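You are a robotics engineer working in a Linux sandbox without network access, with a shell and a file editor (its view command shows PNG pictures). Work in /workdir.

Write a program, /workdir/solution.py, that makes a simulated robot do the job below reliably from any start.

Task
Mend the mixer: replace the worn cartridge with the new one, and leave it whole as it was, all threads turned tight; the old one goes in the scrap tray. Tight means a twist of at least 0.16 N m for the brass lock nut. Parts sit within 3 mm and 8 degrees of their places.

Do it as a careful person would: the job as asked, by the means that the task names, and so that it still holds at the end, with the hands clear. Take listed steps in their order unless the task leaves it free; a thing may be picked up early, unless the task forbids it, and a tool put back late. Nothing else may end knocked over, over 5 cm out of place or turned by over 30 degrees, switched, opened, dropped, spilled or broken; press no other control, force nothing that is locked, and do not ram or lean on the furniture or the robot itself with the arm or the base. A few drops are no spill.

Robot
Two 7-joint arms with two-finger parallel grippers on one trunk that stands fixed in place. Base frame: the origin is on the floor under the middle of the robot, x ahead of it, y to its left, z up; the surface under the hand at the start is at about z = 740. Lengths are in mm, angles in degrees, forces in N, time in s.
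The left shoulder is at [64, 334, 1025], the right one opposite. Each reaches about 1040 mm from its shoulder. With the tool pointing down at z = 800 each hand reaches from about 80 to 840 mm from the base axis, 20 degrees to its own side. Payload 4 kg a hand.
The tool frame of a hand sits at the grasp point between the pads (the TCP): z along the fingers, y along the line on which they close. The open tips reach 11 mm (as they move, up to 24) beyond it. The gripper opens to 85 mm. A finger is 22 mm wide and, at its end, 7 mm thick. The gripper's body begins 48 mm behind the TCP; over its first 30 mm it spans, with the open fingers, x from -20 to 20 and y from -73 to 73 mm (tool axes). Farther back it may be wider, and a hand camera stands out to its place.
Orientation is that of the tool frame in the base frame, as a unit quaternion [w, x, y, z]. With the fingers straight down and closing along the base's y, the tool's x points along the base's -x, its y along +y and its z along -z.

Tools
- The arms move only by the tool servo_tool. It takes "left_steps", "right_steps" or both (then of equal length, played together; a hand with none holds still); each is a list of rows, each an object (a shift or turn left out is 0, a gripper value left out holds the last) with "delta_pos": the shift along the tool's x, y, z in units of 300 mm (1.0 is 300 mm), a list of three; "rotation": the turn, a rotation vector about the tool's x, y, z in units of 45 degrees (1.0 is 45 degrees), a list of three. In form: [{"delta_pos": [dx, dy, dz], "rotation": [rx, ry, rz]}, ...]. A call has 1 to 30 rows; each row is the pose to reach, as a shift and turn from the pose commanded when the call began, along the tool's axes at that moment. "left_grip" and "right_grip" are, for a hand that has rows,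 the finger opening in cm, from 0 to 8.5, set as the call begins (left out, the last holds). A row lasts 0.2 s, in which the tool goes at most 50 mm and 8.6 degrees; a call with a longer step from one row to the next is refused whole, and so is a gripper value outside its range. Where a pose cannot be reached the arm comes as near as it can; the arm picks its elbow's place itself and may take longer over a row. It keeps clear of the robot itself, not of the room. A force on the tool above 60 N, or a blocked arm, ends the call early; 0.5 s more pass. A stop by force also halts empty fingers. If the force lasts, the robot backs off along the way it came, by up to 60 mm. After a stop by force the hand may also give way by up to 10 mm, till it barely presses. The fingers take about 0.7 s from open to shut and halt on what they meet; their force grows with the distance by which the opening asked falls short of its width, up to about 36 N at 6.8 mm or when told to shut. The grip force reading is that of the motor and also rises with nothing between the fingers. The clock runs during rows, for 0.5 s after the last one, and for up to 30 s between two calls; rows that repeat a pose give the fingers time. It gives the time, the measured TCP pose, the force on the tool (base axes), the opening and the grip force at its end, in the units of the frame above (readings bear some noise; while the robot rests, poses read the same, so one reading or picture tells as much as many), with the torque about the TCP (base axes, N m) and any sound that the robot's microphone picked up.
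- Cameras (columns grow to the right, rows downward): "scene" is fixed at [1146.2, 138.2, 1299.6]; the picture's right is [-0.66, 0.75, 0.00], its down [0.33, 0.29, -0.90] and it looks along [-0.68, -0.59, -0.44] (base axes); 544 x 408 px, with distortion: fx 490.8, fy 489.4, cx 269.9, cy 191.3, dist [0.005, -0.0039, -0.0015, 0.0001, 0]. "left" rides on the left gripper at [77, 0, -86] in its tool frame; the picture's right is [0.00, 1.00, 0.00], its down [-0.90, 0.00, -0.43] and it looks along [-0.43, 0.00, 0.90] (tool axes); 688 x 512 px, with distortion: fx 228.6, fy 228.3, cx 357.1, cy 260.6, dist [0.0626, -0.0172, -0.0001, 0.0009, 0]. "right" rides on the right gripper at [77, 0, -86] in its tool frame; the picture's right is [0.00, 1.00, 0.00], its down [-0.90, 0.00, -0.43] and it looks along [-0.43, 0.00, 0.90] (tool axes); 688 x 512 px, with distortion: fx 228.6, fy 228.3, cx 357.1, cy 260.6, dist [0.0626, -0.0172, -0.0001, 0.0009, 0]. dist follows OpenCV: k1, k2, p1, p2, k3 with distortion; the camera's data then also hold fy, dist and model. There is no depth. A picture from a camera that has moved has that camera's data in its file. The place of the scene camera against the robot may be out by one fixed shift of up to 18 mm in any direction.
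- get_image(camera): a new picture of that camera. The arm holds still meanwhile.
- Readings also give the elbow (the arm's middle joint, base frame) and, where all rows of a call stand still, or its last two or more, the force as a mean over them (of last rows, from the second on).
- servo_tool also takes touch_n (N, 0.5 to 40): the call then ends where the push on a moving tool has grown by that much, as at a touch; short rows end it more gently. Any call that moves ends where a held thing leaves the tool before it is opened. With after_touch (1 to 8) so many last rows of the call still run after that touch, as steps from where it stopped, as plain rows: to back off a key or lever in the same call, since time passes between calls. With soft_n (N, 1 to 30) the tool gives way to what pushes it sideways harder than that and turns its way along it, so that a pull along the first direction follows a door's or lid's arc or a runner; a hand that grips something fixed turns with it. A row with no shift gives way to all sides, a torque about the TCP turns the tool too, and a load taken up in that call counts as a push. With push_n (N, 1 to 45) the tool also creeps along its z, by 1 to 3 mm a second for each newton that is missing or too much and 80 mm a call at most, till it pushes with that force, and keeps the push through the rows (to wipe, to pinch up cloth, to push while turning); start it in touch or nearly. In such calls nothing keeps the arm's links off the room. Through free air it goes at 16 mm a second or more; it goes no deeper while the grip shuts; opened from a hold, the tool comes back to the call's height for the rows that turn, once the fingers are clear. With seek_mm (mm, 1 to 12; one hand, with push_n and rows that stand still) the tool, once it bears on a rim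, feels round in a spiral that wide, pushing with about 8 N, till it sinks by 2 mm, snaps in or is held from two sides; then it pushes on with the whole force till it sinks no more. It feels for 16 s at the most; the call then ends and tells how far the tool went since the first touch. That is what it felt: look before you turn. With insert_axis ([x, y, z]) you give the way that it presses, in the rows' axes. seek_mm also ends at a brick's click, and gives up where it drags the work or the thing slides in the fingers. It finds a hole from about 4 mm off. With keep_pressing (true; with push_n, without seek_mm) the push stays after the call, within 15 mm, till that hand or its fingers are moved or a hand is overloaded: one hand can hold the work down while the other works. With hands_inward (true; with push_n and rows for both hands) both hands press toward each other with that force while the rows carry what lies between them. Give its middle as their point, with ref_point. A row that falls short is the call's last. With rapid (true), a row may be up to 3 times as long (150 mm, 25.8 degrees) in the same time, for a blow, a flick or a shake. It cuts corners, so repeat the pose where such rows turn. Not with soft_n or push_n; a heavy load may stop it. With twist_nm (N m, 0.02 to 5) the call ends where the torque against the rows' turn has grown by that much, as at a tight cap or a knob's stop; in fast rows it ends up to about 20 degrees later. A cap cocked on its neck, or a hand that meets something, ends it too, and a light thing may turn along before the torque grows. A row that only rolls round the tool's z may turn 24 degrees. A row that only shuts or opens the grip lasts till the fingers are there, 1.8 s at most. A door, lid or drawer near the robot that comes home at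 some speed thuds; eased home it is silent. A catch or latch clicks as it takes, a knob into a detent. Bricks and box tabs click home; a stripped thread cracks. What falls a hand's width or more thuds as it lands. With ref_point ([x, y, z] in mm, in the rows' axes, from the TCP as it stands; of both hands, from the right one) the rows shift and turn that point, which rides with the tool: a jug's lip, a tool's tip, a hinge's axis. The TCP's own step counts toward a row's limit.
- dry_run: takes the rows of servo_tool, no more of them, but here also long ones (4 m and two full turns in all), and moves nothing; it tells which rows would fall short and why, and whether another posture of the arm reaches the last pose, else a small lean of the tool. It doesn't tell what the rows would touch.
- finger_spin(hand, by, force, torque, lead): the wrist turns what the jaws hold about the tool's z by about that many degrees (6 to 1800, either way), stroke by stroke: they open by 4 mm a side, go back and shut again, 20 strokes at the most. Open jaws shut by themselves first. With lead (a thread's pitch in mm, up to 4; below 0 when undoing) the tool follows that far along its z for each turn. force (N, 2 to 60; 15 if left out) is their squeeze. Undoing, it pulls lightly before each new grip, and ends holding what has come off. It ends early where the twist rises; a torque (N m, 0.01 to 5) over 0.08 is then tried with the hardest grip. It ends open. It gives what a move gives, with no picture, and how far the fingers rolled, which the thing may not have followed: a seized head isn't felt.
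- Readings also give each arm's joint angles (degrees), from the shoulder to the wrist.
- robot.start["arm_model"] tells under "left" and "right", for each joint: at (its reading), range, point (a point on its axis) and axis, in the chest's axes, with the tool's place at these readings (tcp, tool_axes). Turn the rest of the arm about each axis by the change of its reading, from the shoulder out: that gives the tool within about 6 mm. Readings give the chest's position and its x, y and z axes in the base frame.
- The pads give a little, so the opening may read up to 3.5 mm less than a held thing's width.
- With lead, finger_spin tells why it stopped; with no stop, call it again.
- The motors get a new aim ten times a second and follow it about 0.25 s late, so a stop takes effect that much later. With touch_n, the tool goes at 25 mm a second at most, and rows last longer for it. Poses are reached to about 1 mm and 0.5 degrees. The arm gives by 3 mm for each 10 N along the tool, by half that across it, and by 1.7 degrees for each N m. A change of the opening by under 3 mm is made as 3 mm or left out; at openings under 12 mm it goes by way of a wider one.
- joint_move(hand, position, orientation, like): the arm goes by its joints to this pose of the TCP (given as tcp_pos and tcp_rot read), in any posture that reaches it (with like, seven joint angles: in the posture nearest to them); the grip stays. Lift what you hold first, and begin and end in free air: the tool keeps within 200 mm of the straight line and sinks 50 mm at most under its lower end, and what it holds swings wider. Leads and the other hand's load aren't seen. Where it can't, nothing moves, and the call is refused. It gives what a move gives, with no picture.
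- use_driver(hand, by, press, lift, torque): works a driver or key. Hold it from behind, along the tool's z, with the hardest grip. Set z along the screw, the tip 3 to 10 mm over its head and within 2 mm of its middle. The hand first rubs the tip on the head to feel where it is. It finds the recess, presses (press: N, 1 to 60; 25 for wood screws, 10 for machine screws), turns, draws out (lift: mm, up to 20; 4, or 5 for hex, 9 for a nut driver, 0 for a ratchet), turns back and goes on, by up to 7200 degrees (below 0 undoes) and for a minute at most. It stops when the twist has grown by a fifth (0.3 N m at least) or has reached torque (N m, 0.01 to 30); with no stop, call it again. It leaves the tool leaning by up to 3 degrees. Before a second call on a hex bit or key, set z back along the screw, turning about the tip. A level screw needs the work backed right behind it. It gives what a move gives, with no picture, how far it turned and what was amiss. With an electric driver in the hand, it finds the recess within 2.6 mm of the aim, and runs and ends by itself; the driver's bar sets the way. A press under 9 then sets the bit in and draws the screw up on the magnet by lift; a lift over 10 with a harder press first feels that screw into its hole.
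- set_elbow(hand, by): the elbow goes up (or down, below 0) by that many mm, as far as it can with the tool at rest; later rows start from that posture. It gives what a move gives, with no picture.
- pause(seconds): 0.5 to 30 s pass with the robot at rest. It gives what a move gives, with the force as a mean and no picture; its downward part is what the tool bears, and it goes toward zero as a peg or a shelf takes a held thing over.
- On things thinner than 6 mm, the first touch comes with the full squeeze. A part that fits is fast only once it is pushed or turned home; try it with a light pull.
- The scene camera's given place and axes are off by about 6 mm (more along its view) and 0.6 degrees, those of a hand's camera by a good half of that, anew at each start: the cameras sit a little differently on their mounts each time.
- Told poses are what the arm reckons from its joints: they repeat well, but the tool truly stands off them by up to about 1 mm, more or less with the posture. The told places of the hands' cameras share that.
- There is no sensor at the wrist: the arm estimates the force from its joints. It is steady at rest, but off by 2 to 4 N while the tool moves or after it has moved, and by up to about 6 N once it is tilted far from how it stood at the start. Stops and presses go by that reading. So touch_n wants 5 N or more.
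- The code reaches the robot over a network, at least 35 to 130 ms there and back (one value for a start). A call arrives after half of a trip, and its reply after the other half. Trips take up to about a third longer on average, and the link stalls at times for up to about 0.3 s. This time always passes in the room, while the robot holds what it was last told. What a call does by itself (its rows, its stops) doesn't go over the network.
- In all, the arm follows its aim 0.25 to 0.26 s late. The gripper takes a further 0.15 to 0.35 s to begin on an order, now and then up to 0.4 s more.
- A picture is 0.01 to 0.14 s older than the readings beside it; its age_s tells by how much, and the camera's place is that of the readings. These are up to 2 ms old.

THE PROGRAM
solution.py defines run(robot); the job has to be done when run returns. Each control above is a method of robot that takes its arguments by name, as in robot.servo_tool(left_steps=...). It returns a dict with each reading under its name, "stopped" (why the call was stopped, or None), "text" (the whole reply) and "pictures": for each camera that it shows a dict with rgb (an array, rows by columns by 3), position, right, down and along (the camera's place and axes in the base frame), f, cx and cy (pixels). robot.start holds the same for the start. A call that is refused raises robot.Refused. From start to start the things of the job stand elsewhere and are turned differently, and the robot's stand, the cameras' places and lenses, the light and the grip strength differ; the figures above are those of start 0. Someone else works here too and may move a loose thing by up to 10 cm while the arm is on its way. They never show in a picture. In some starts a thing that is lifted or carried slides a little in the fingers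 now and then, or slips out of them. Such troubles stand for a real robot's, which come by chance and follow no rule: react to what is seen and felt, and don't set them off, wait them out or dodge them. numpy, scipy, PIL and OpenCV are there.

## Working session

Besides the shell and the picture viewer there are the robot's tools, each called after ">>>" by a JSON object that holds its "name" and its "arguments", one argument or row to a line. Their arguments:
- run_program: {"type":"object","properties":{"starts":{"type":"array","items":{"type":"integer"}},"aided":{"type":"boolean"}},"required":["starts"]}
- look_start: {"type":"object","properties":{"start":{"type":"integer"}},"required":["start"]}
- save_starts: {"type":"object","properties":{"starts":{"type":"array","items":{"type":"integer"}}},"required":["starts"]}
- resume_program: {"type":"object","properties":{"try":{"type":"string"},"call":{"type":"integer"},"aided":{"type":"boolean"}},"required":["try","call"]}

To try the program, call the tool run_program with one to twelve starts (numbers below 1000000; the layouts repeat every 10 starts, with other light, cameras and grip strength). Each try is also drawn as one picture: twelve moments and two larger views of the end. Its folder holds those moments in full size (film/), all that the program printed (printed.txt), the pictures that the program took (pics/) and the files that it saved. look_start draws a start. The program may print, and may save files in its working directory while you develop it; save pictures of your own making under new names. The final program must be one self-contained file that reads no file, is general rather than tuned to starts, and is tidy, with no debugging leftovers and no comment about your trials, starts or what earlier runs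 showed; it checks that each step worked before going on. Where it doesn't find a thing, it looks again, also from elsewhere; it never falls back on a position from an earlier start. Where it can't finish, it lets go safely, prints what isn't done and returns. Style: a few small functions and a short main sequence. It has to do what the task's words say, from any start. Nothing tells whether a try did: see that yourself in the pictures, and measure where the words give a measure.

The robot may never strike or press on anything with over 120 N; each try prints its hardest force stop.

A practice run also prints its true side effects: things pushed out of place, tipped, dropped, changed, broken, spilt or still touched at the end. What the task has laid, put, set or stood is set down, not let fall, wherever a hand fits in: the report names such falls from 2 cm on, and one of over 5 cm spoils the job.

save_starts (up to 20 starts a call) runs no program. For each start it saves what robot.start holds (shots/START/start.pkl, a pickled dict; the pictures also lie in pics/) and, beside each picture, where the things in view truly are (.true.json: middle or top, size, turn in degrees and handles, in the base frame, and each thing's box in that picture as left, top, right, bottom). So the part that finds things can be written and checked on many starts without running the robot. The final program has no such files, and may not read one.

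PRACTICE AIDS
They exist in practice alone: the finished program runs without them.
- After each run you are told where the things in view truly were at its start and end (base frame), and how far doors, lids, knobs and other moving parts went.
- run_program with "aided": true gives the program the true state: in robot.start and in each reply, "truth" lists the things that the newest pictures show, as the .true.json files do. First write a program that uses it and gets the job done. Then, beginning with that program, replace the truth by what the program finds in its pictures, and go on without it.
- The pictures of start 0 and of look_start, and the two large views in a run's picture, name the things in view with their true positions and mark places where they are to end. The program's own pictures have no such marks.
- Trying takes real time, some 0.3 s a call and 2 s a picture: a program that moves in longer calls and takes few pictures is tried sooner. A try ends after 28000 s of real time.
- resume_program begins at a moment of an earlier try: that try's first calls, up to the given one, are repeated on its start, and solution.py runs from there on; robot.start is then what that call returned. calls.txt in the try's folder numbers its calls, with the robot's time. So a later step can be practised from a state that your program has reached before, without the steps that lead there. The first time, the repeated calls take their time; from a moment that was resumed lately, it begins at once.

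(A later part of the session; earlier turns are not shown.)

```bash
cd /workdir && ls && cat dev/aided.py
```

```text
dev
pics
runs
shots
solution.py
start0
import numpy as np, cv2, pickle
from collections import namedtuple
from scipy.spatial.transform import Rotation as Rot
np.set_printoptions(precision=1, suppress=True, linewidth=160)

Part = namedtuple('Part', 'name width height hold seat')
LEVER = Part('tap lever', 42, 25, 26, 151)
SHROUD = Part('chrome shroud', 53, 48, 40, 102)
NUT = Part('brass lock nut', 48, 42, 38, 103)
RING = Part('thrust ring', 35, 9, 25, 132)
WORN = Part('worn cartridge', 35, 91, 67, 76)
NEW = Part('new cartridge', 35, 91, 67, 76)
BOARD = 751.

class Stuck(Exception): pass
def down(yaw): return Rot.from_euler('z', yaw, degrees=True) * Rot.from_quat([0, 1, 0, 0])
def wrap(a): return (a + 180) % 360 - 180
def unit(a): return np.array([np.cos(np.radians(a)), np.sin(np.radians(a))])
def heading(v): return np.degrees(np.arctan2(v[1], v[0]))
TRUTH = {}; COUNT = [0]
def note(r):
    for t in r.get('truth') or []:
        if 'centre' in t and 'size' in t:
            old = TRUTH.get(t['name'])
            if old is None or np.abs(np.subtract(old['centre'], t['centre'])).max() > 1.5 or abs(old['tilt'] - t['tilt']) > 1:
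                print('        TRUE', t['name'], t['centre'], 'yaw', t['yaw'], 'tilt', t['tilt'], t['foot_top_z'])
            TRUTH[t['name']] = t
def where(name):
    t = TRUTH[name]; c = np.array(t['centre'][:2])
    return c + 38 * unit(t['yaw']) if name == 'tap lever' else c

class Arm:
    def __init__(s, robot, hand):
        s.robot, s.hand, s.side = robot, hand, 1 if hand == 'left' else -1
        s.shoulder = np.array([62., 333. * s.side])
        s.read(robot.start); s.aim, s.aim_yaw = s.pos, s.yaw; s.aim_rot = s.rot
    def read(s, r, tag=''):
        s.r = r; g = lambda k: r[s.hand + '_' + k]
        s.pos = np.array(g('tcp_pos')); s.rot = Rot.from_quat(np.roll(g('tcp_rot'), -1))
        s.yaw = heading(s.rot.apply([-1, 0, 0])); s.opening = g('opening'); s.wrist = g('joint angles')[6]
        extra = [l[:140] for l in r['text'].split('\n') if not l.startswith(('stopped in', 'left_', 'right_', 'chest', 'time', 'pictures', 'left joints', 'right joints'))]
        print(f"[{r['time']:.1f}] {tag} {s.hand[0]} {s.pos} yaw {s.yaw:.1f} F {np.array(g('wrist_force'))} open {s.opening} gf {g('grip_force')} j4 {g('joint angles')[3]} j7 {s.wrist} {'STOP ' + r['stopped'][:100] if r['stopped'] else ''} {extra or ''}")
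        return r
    def azimuth(s, xy): return heading(np.asarray(xy[:2]) - s.shoulder)
    def reaches(s, xy, z): return np.hypot(np.linalg.norm(xy[:2] - s.shoulder), z + 309 - 1025) < 724
    def servo(s, rows, grip=None, tag='', **kw):
        kw[s.hand + '_steps'] = rows
        if grip is not None: kw[s.hand + '_grip'] = grip / 10
        return s.read(s.robot.servo_tool(**kw), tag)
    def move(s, xy=None, z=None, yaw=None, grip=None, step=45, rest=0, tag='move', **kw):
        goal = np.append(s.aim[:2] if xy is None else xy, s.aim[2] if z is None else z)
        yaw = s.aim_yaw if yaw is None else yaw
        for _ in range(6):
            rough = (yaw - s.azimuth(goal)) % 360 - (180 - s.side * s.wrist) + wrap(s.azimuth(goal) - s.azimuth(s.aim))
            turn = rough + wrap(yaw - s.aim_yaw - rough)
            if abs(wrap(yaw - s.aim_yaw)) < 3: turn = wrap(yaw - s.aim_yaw)
            dist = np.linalg.norm(goal - s.aim)
            n = int(max(1, np.ceil(dist / step), np.ceil(abs(turn) / 8)))
            m = min(n, 30 - rest, max(1, int(170 / max(abs(turn) / n, 1e-6))))
            path = [(s.aim + (goal - s.aim) * k / n, s.aim_yaw + turn * k / n) for k in range(1, m + 1)]
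            back = s.aim_rot.inv()
            rows = [dict(delta_pos=(back.apply(p - s.aim) / 300).tolist(), rotation=((back * down(a)).as_rotvec(degrees=True) / 45).tolist()) for p, a in path]
            r = s.servo(rows + rows[-1:] * rest, grip, tag, **kw)
            p, a = path[-1]
            trust = 1 if r['stopped'] or np.linalg.norm(s.pos - p) > 2.5 else 0.3
            s.aim = p + trust * (s.pos - p); s.aim_yaw = a + trust * wrap(s.yaw - a)
            s.aim_rot = down(a) * Rot.from_rotvec(trust * (down(a).inv() * s.rot).as_rotvec())
            if m == n or r['stopped']: break
        return r
    def sync(s): s.aim, s.aim_yaw, s.aim_rot = s.pos, s.yaw, s.rot
    def grip(s, mm): s.servo([{}], mm, 'grip'); return s.opening
    def look(s, tag):
        r = s.robot.get_image(camera=s.hand); p = r['pictures'][s.hand]
        COUNT[0] += 1; name = 'v%03d_%s' % (COUNT[0], tag.replace(' ', '_'))
        cv2.imwrite(name + '.png', p['rgb'][:, :, ::-1])
        note(r)
        pickle.dump(dict({k: v for k, v in p.items() if k != 'rgb'}, tcp=s.pos, q=s.rot.as_quat(), hand=s.hand, opening=s.opening, truth=dict(TRUTH), seen=[t['name'] for t in r['truth']]), open(name + '.pkl', 'wb'))
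        print('      look', name)
    def spin(s, **kw):
        r = s.read(s.robot.finger_spin(hand=s.hand, **kw), 'spin'); s.sync(); return r
    def roll(s, by, rise=0., **kw):
        n = int(np.ceil(abs(by) / 24))
        rows = [dict(delta_pos=[0, 0, -rise * k / n / 300], rotation=[0, 0, -by * k / n / 45]) for k in range(1, n + 1)]
        r = s.servo(rows, None, 'roll', **kw)
        s.aim = s.aim + [0, 0, rise]; s.aim_yaw += by; s.aim_rot = s.aim_rot * Rot.from_euler('z', -by, degrees=True)
        if r['stopped']: s.sync()
        return r
    def rel(s): return (s.aim_yaw - s.azimuth(s.aim)) % 360
    def top(s, xy): return min(1000, 716 + np.sqrt(max(0, 726 ** 2 - np.sum((xy - s.shoulder) ** 2))))

class Job:
    def __init__(j, robot):
        note(robot.start)
        j.arms = [Arm(robot, 'left'), Arm(robot, 'right')]
        j.tap = where('chrome shroud'); j.dir = TRUTH['tap lever']['yaw'] + 180
        need = [(j.tap, 965)]
        def cost(a): return (not a.reaches(j.tap, 975), sum(not a.reaches(where(n), 890) for n in ('scrap tray', 'new cartridge') if n in TRUTH), np.linalg.norm(j.tap - a.shoulder))
        j.main, j.helper = sorted(j.arms, key=cost)
        j.yaw = j.dir; j.spots = {}
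    def rest(j, a):
        a.move(a.shoulder + [280, 120 * a.side], 1110, a.side * 80, 85)
    def free_spot(j, arms, lever=False):
        best = None
        for u in range(-340, 400, 10):
            for v in range(-60, 151, 10):
                p = j.tap + u * unit(j.dir) + v * unit(j.dir + 90)
                if not all(a.reaches(p, 930) for a in arms): continue
                pts = [p] + ([p + 50 * unit(j.dir), p + 85 * unit(j.dir)] if lever else [])
                d = [np.hypot(u - np.clip(u, 0, 170), v) - 115, max(abs(u) - 95, abs(v) - 65) - 45]
                for q in pts:
                    d += [np.linalg.norm(q - where('scrap tray')) - 135, np.linalg.norm(q - where('new cartridge')) - 110] + [np.linalg.norm(q - o) - 80 for o in j.spots.values()]
                if min(d) < 0: continue
                c = np.hypot(u, v)
                if best is None or c < best[0]: best = c, p
        if best is None: raise Stuck('no spot')
        return best[1]
    def travel(j, a, xy, z, yaw, grip=None, hang=24):
        safe = 751 + 177 + 6 + hang
        a.move(z=min(max(a.aim[2], safe), a.top(a.aim[:2])), step=30)
        a.move(xy, min(max(z, safe), a.top(xy)), yaw, grip, step=35)
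        a.move(z=z, step=35)
    def held(j, a, part, tag):
        a.look(part.name + '_' + tag)
        t = TRUTH[part.name]
        off = a.rot.inv().apply(np.append(where(part.name), t['foot_top_z'][0]) - a.pos)
        print('   HELD', part.name, tag, off, 'tilt', t['tilt'], 'opening', a.opening)
        if abs(a.opening - part.width) > 4: raise Stuck('lost ' + part.name)
        return off
    def take_off(j, part):
        a = j.main
        j.travel(a, j.tap, 955, j.yaw, part.width + 20); a.look(part.name + '_mounted')
        a.move(z=BOARD + part.seat + part.hold, step=12, rest=1)
        if part is NUT:
            for k in range(8):
                if k: a.grip(58)
                a.roll(32 - a.rel()); a.grip(0); a.roll(296 if k < 5 else 60, 1.64 if k < 5 else .3)
                if k >= 4 and not a.move(z=a.aim[2] + 10, step=2, touch_n=8, tag='pull')['stopped']: break
            a.look('nut_off')
        else:
            a.grip(0); a.look(part.name + '_gripped')
        a.move(j.tap, z=max(BOARD + 173 + part.hold if part is not WORN else 945, 950), step=8)
        j.held(a, part, 'lifted')
    def set_down(j, a, part, xy, yaw, floor=BOARD):
        j.travel(a, xy, floor + part.hold + 35, yaw, hang=part.hold - 8)
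        j.held(a, part, 'over_spot')
        if a.move(z=floor + part.hold - 8, step=4, touch_n=6)['stopped'] is None: raise Stuck('no touch')
        a.grip(part.width + 20)
        a.move(z=floor + part.height + 45, step=25); a.look(part.name + '_left')
        j.spots[part.name] = xy
    def pick(j, a, part, yaw):
        for k in range(4):
            xy = where(part.name)
            j.travel(a, xy, BOARD + part.height + 45, yaw, part.width + 22); a.look(part.name + '_over')
            if np.linalg.norm(where(part.name) - xy) > 3: print('   MOVED', part.name); continue
            a.move(z=BOARD + part.hold, step=5, touch_n=10); a.look(part.name + '_between')
            if np.linalg.norm(where(part.name) - xy) > 3: print('   MOVED LATE', part.name); continue
            a.grip(0); a.move(z=a.aim[2] + 30, step=10); j.held(a, part, 'picked'); j.spots.pop(part.name, None)
            return
        raise Stuck('pick')
    def put_on(j, part):
        a = j.main
        j.travel(a, j.tap, max(BOARD + 173 + part.hold if part is not NEW else 950, 950), j.yaw if part is not NUT else a.azimuth(j.tap) + 325, hang=part.hold - 8 if part is not NEW else 16)
        off = j.held(a, part, 'over_tap')
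        a.move(j.tap - (a.rot.apply(off))[:2], rest=1)
        r = a.move(z=BOARD + part.seat + part.hold - 6, step=4, touch_n=7)
        a.look(part.name + '_seated')
        print('   SEAT', part.name, a.pos[2] - off[2] - BOARD - part.seat)
        if part is NUT:
            for k in range(4):
                if k: a.grip(58); a.roll(328 - a.rel()); a.grip(0)
                a.roll(32 - a.rel(), -(a.rel() - 32) / 180, twist_nm=0.5)
            a.look('nut_run')
            for k in range(4):
                if a.spin(by=1800, lead=2, force=20, torque=0.3)['stopped']: break
            a.spin(by=90, lead=2, force=20, torque=0.3)
        else: a.grip(part.width + 20)
        a.move(j.tap, z=955, step=20)
        if part is SHROUD:
            a.move(yaw=j.yaw, grip=28); a.move(z=932, step=15); a.move(z=915, step=3, touch_n=6)
            a.servo([{}] * 10, push_n=32, tag='press'); a.look('pressed'); a.sync()
            a.move(z=965, step=20); a.move(z=955, grip=70)
        a.move(yaw=j.yaw); a.look(part.name + '_on')
    def clear_yaw(j, a, xy):
        for yaw in (j.dir, j.dir + 180):
            cam = xy - 77 * unit(yaw)
            if np.linalg.norm(cam - j.tap) > 70 and 25 < (yaw - a.azimuth(xy)) % 360 < 335: return yaw
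        return j.dir + 90

def run(robot):
    j = Job(robot); a = j.main; h = j.helper
    print('main', a.hand)
    try:
        j.rest(h)
        a.move(j.tap + 60 * unit(j.dir + 90), 1040 if a.top(j.tap) > 999 else a.top(j.tap + 60 * unit(j.dir + 90)), j.dir + 90, 85); a.look('survey')
        j.travel(a, j.tap, min(1000, a.top(j.tap)), j.yaw); a.look('cal')
        for dy, du, dv, z in ((0, 0, 0, 950), (90, 0, 0, 950), (180, 0, 0, 950), (180, 0, 50, 975), (90, 0, 50, 975), (0, 60, 30, 975)):
            a.move(j.tap + du * unit(j.dir) + dv * unit(j.dir + 90), z, j.yaw + dy); a.look('cal')
        a.move(j.tap, 962, j.yaw, grip=0); a.move(z=940, step=3, touch_n=6, tag='TOUCH lever'); a.look('touch'); a.move(z=962)
        for part in (LEVER, SHROUD, NUT, RING):
            if part is SHROUD:
                j.travel(a, j.tap, 955, j.yaw, 28); a.move(z=932, step=15); a.move(z=915, step=3, touch_n=6, tag='TOUCH shroud'); a.move(z=955)
            j.take_off(part)
            xy = j.free_spot([a], part is LEVER)
            j.set_down(a, part, xy, j.yaw if part is LEVER else j.clear_yaw(a, xy))
            if part is LEVER: j.spots['arm1'] = xy + 45 * unit(j.dir); j.spots['arm2'] = xy + 80 * unit(j.dir)
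        j.take_off(WORN)
        b = a
        if not a.reaches(where('scrap tray'), 870):
            xy = j.free_spot([a, h]); j.set_down(a, WORN, xy, j.clear_yaw(a, xy)); a.move(z=min(980, a.top(xy))); j.rest(a); b = h
            j.pick(b, WORN, j.clear_yaw(b, xy))
        for k in range(3):
            xy = where('scrap tray'); yaw = j.clear_yaw(b, xy)
            j.travel(b, xy, 870, yaw, hang=50); b.look('tray')
            if np.linalg.norm(where('scrap tray') - xy) < 5: break
            print('   MOVED tray')
        j.held(b, WORN, 'tray')
        b.move(z=810, step=4, touch_n=6); b.grip(55); b.move(z=min(885, b.top(xy)), step=25); b.look('tray_left')
        if not a.reaches(where('new cartridge'), 885):
            if b is a: a.move(z=min(980, a.top(xy))); j.rest(a)
            b = h; j.pick(h, NEW, j.clear_yaw(h, where('new cartridge')))
            xy = j.free_spot([a, h]); j.set_down(h, NEW, xy, j.clear_yaw(h, xy))
        if b is h: h.move(z=min(980, h.top(h.aim[:2]))); j.rest(h)
        for part in (NEW, RING, NUT, SHROUD, LEVER):
            j.pick(a, part, j.yaw if part is LEVER else j.clear_yaw(a, where(part.name)))
            j.put_on(part)
        print('DONE')
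    except Stuck as e:
        print('STUCK', e)
        for b in j.arms:
            if b.pos[2] < 1050:
                b.move(z=b.top(b.aim[:2])); b.look('stuck')
        r = robot.get_image(camera='scene'); note(r)
```

```bash
cd /workdir && ls runs runs/016_start5 | head -150; cat dev/mont.py; nproc; free -g; python3 -c "import cv2, scipy, numpy; print(cv2.__version__, scipy.__version__, numpy.__version__)"
```

```text
runs:
002_start1
003_start3
004_start3
005_start3
006_start3
007_start3
008_start3
009_start3
010_start3
011_start3
012_start3
013_start3
014_start0
014_start8
015_start0
016_start12
016_start5
016_start7
016_start9

runs/016_start5:
calls.txt
film
film.png
pics
printed.txt
solution.py
v001_survey.pkl
v001_survey.png
v002_cal.pkl
v002_cal.png
v003_cal.pkl
v003_cal.png
v004_cal.pkl
v004_cal.png
v005_cal.pkl
v005_cal.png
v006_cal.pkl
v006_cal.png
v007_cal.pkl
v007_cal.png
v008_cal.pkl
v008_cal.png
v009_touch.pkl
v009_touch.png
v010_tap_lever_mounted.pkl
v010_tap_lever_mounted.png
v011_tap_lever_gripped.pkl
v011_tap_lever_gripped.png
v012_tap_lever_lifted.pkl
v012_tap_lever_lifted.png
v013_tap_lever_over_spot.pkl
v013_tap_lever_over_spot.png
v014_tap_lever_left.pkl
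v014_tap_lever_left.png
v015_chrome_shroud_mounted.pkl
v015_chrome_shroud_mounted.png
v016_chrome_shroud_gripped.pkl
v016_chrome_shroud_gripped.png
v017_chrome_shroud_lifted.pkl
v017_chrome_shroud_lifted.png
v018_chrome_shroud_over_spot.pkl
v018_chrome_shroud_over_spot.png
v019_chrome_shroud_left.pkl
v019_chrome_shroud_left.png
v020_brass_lock_nut_mounted.pkl
v020_brass_lock_nut_mounted.png
v021_nut_off.pkl
v021_nut_off.png
v022_brass_lock_nut_lifted.pkl
v022_brass_lock_nut_lifted.png
v023_brass_lock_nut_over_spot.pkl
v023_brass_lock_nut_over_spot.png
v024_brass_lock_nut_left.pkl
v024_brass_lock_nut_left.png
v025_thrust_ring_mounted.pkl
v025_thrust_ring_mounted.png
v026_thrust_ring_gripped.pkl
v026_thrust_ring_gripped.png
v027_thrust_ring_lifted.pkl
v027_thrust_ring_lifted.png
v028_thrust_ring_over_spot.pkl
v028_thrust_ring_over_spot.png
v029_thrust_ring_left.pkl
v029_thrust_ring_left.png
v030_worn_cartridge_mounted.pkl
v030_worn_cartridge_mounted.png
v031_worn_cartridge_gripped.pkl
v031_worn_cartridge_gripped.png
v032_worn_cartridge_lifted.pkl
v032_worn_cartridge_lifted.png
v033_tray.pkl
v033_tray.png
v034_worn_cartridge_tray.pkl
v034_worn_cartridge_tray.png
v035_tray_left.pkl
v035_tray_left.png
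v036_new_cartridge_over.pkl
v036_new_cartridge_over.png
v037_new_cartridge_between.pkl
v037_new_cartridge_between.png
v038_new_cartridge_picked.pkl
v038_new_cartridge_picked.png
v039_new_cartridge_over_spot.pkl
v039_new_cartridge_over_spot.png
v040_new_cartridge_left.pkl
v040_new_cartridge_left.png
v041_new_cartridge_over.pkl
v041_new_cartridge_over.png
v042_new_cartridge_between.pkl
v042_new_cartridge_between.png
v043_new_cartridge_picked.pkl
v043_new_cartridge_picked.png
v044_new_cartridge_over_tap.pkl
v044_new_cartridge_over_tap.png
v045_new_cartridge_seated.pkl
v045_new_cartridge_seated.png
v046_new_cartridge_on.pkl
v046_new_cartridge_on.png
v047_thrust_ring_over.pkl
v047_thrust_ring_over.png
v048_thrust_ring_between.pkl
v048_thrust_ring_between.png
v049_thrust_ring_picked.pkl
v049_thrust_ring_picked.png
v050_thrust_ring_over_tap.pkl
v050_thrust_ring_over_tap.png
v051_thrust_ring_seated.pkl
v051_thrust_ring_seated.png
v052_thrust_ring_on.pkl
v052_thrust_ring_on.png
v053_brass_lock_nut_over.pkl
v053_brass_lock_nut_over.png
v054_brass_lock_nut_between.pkl
v054_brass_lock_nut_between.png
v055_brass_lock_nut_picked.pkl
v055_brass_lock_nut_picked.png
v056_brass_lock_nut_over_tap.pkl
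v056_brass_lock_nut_over_tap.png
v057_brass_lock_nut_seated.pkl
v057_brass_lock_nut_seated.png
v058_nut_run.pkl
v058_nut_run.png
v059_brass_lock_nut_on.pkl
v059_brass_lock_nut_on.png
v060_chrome_shroud_over.pkl
v060_chrome_shroud_over.png
v061_chrome_shroud_between.pkl
v061_chrome_shroud_between.png
import sys,cv2,numpy as np
# mont.py out cols scale [x0,y0,x1,y1|-] files
out,cols,sc,crop=sys.argv[1],int(sys.argv[2]),float(sys.argv[3]),sys.argv[4]
ims=[]
for f in sys.argv[5:]:
    im=cv2.imread(f)
    if crop!='-':
        x0,y0,x1,y1=map(int,crop.split(',')); im=im[y0:y1,x0:x1]
    im=cv2.resize(im,None,fx=sc,fy=sc,interpolation=cv2.INTER_CUBIC if sc>1 else cv2.INTER_AREA)
    cv2.putText(im,'/'.join(f.split('/')[-2:])[:-4],(4,14),0,0.45,(0,255,255),1)
    ims.append(im)
H=max(i.shape[0] for i in ims);W=max(i.shape[1] for i in ims)
o=np.zeros((H*((len(ims)+cols-1)//cols),W*cols,3),np.uint8)
for k,i in enumerate(ims): o[k//cols*H:k//cols*H+i.shape[0],k%cols*W:k%cols*W+i.shape[1]]=i
cv2.imwrite(out,o)
2
               total        used        free      shared  buff/cache   available
Mem:               3           0           3           0           0           3
Swap:              0           0           0
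4.12.0 1.16.1 2.3.5
```

```bash
cd /workdir && d=runs/016_start5; python3 dev/mont.py pics/m.png 3 0.85 - $d/v001*.png $d/v002*.png $d/v003*.png $d/v004*.png $d/v005*.png $d/v006*.png $d/v007*.png $d/v008*.png $d/v009*.png; python3 dev/mont.py pics/m2.png 3 0.85 - $d/v012*.png $d/v014*.png $d/v015*.png $d/v017*.png $d/v019*.png $d/v020*.png $d/v022*.png $d/v024*.png $d/v025*.png
```

```text
(no output)
```

View /workdir/pics/m.png

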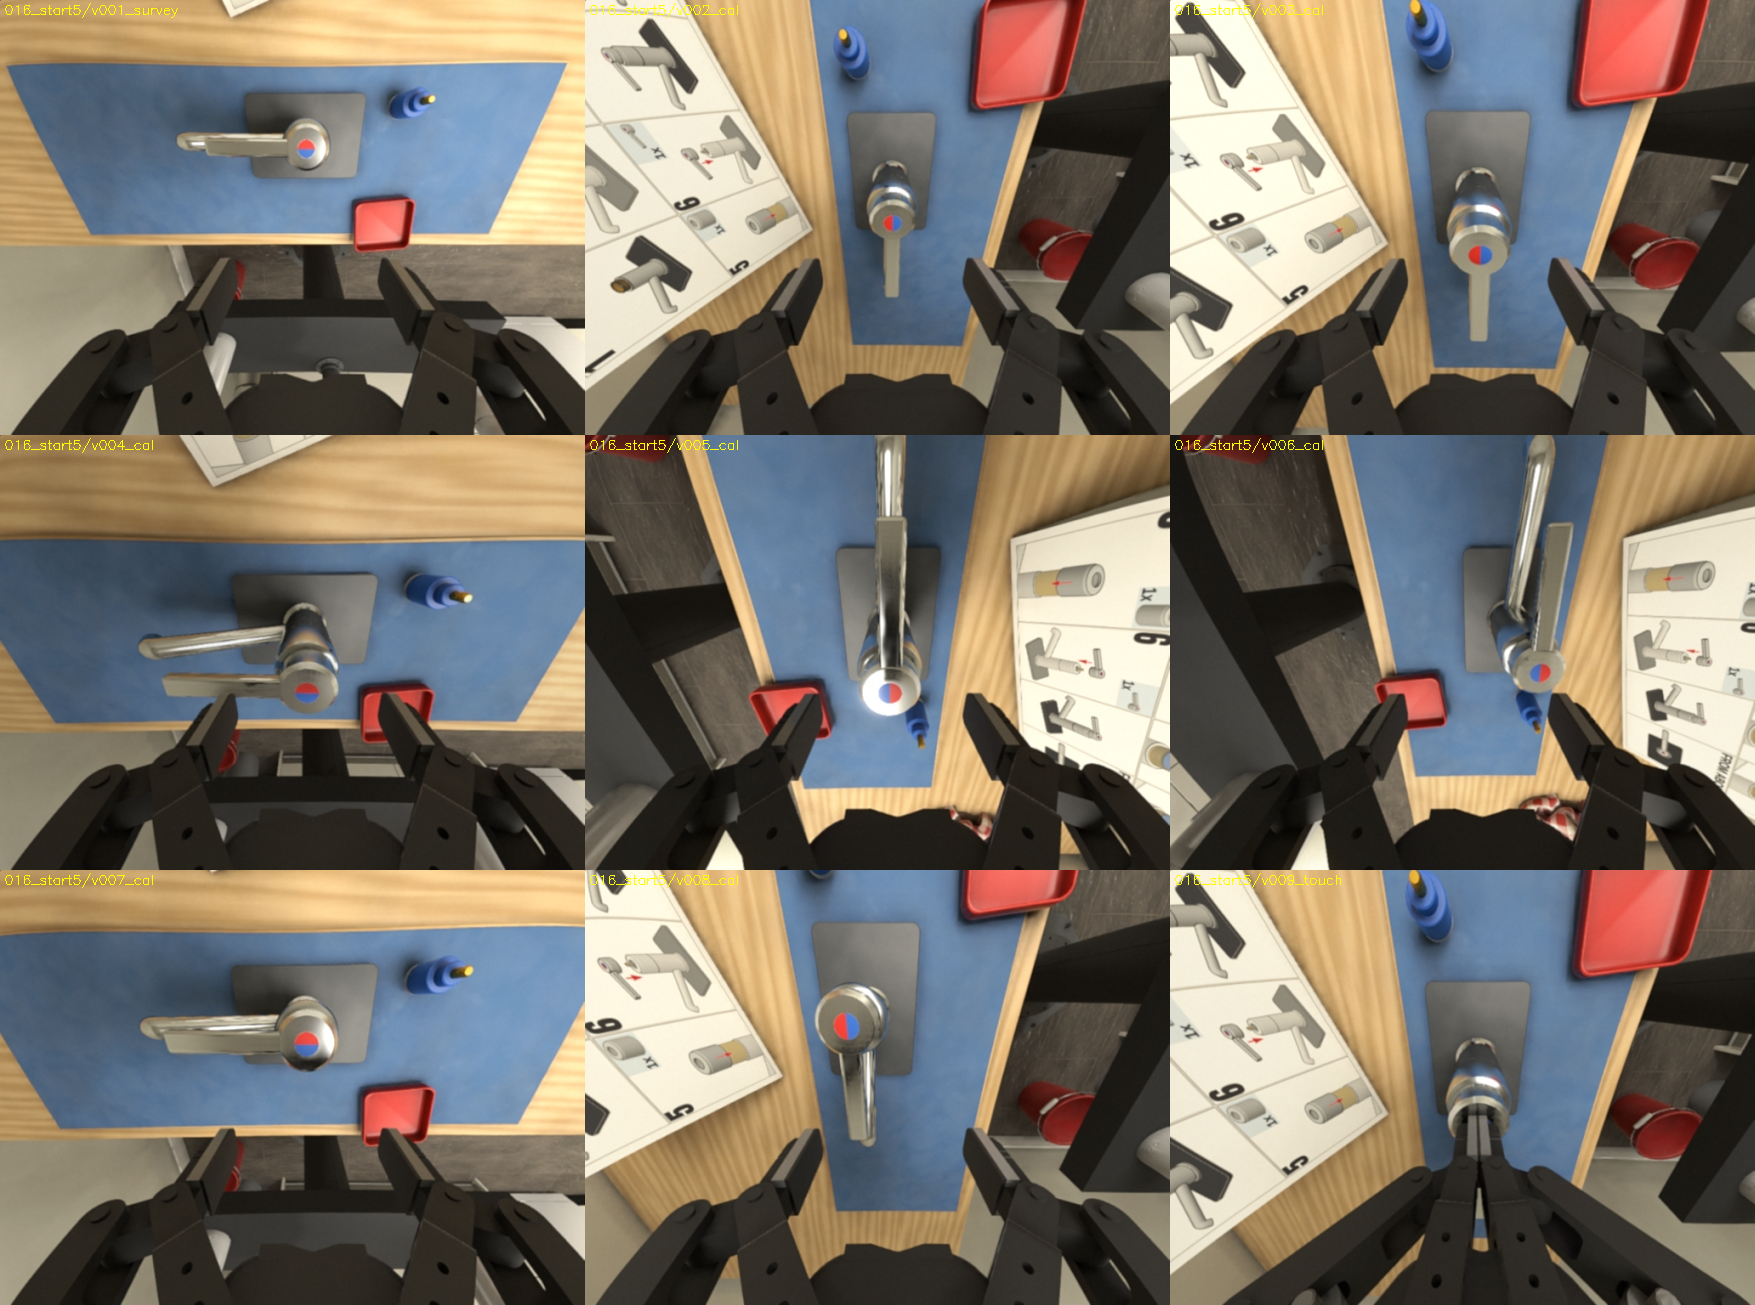

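View /workdir/pics/m2.png

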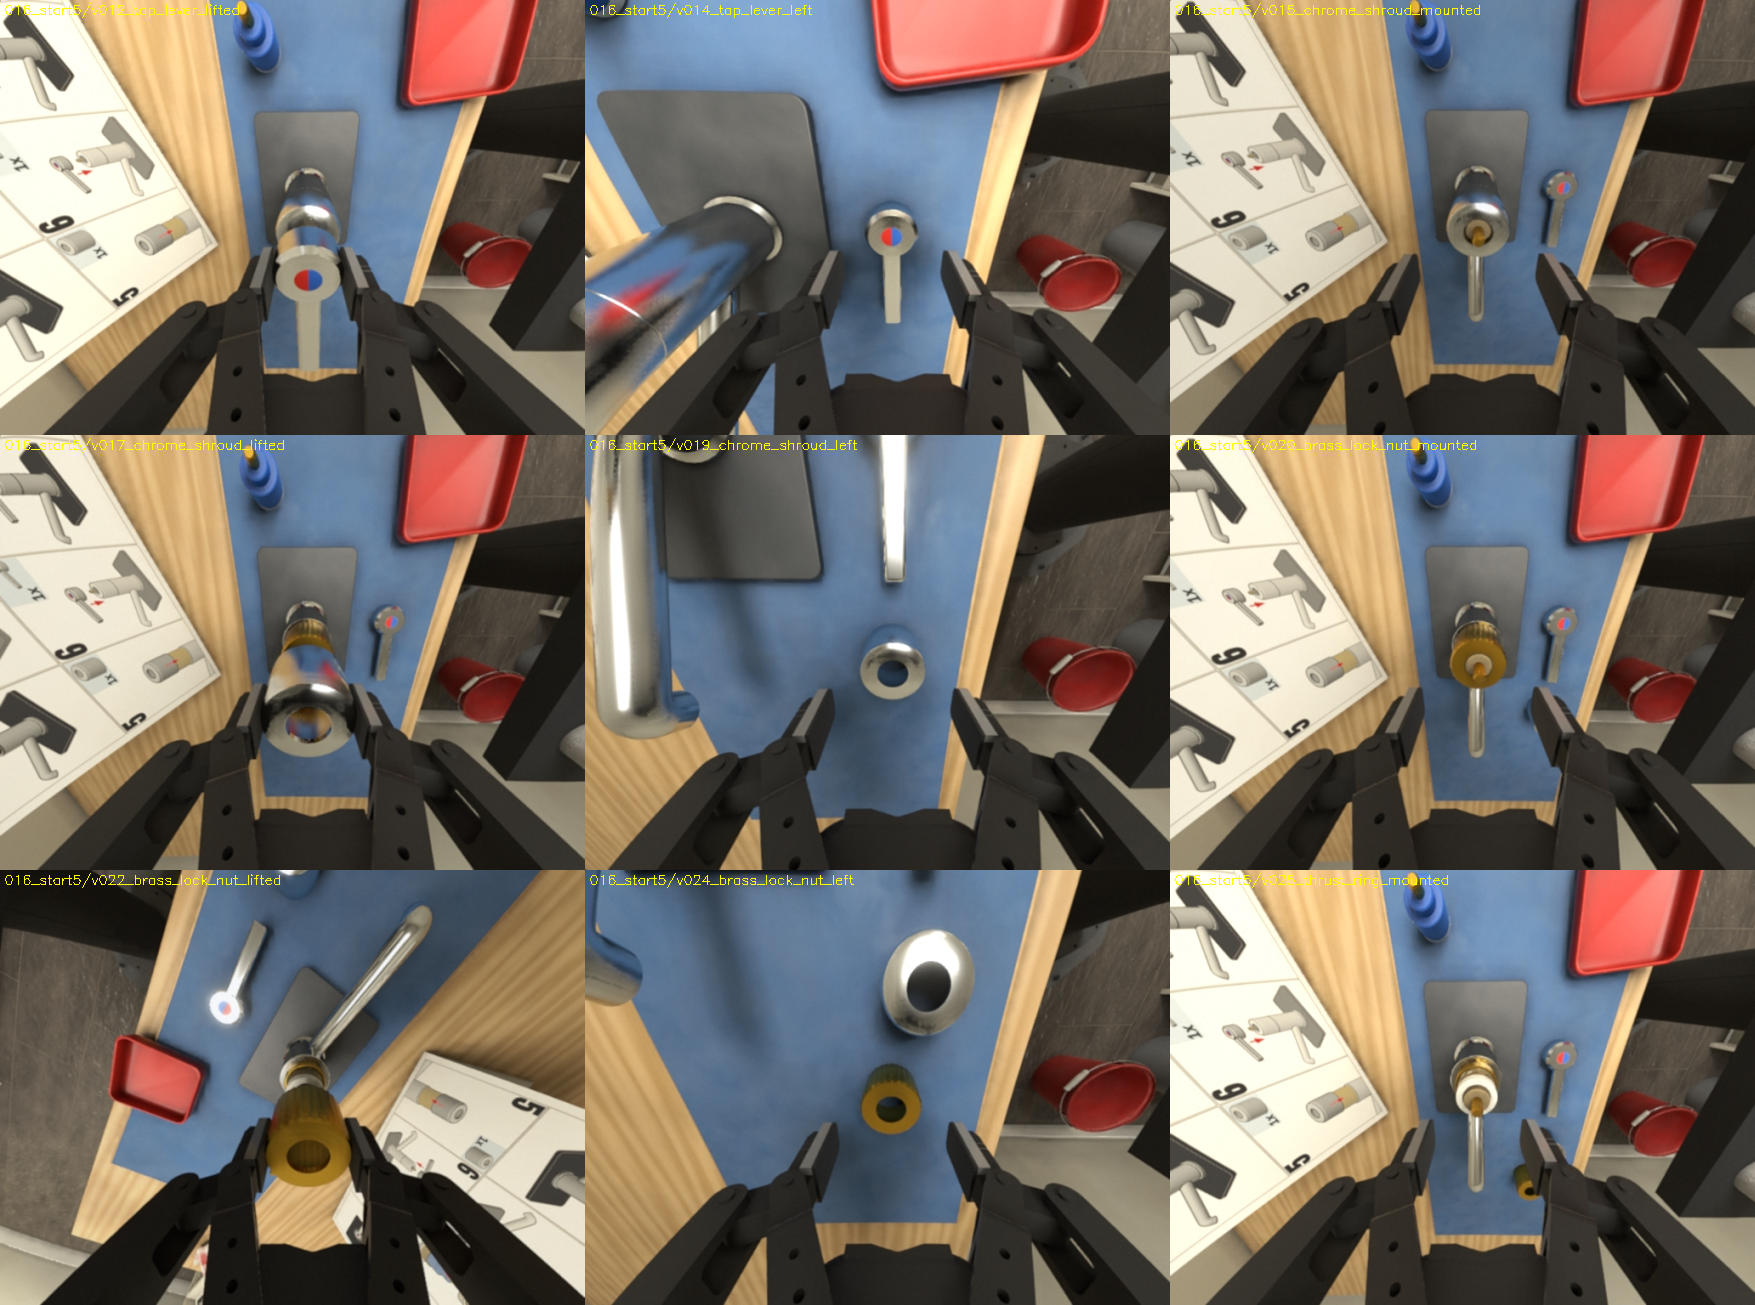

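```bash
cd /workdir && d=runs/016_start5; ls $d/v06[0-9]*.png $d/v07*.png; python3 dev/mont.py pics/m.png 3 0.85 - $d/v027*.png $d/v029*.png $d/v030*.png $d/v032*.png $d/v033*.png $d/v035*.png $d/v036*.png $d/v037*.png $d/v038*.png; python3 dev/mont.py pics/m2.png 3 0.85 - $d/v044*.png $d/v045*.png $d/v046*.png $d/v047*.png $d/v049*.png $d/v050*.png $d/v052*.png $d/v056*.png $d/v059*.png
```

```text
runs/016_start5/v060_chrome_shroud_over.png
runs/016_start5/v061_chrome_shroud_between.png
runs/016_start5/v062_chrome_shroud_picked.png
runs/016_start5/v063_chrome_shroud_over_tap.png
runs/016_start5/v064_chrome_shroud_seated.png
runs/016_start5/v065_pressed.png
runs/016_start5/v066_chrome_shroud_on.png
runs/016_start5/v067_tap_lever_over.png
runs/016_start5/v068_tap_lever_between.png
runs/016_start5/v069_tap_lever_picked.png
runs/016_start5/v070_tap_lever_over_tap.png
runs/016_start5/v071_tap_lever_seated.png
runs/016_start5/v072_tap_lever_on.png
```

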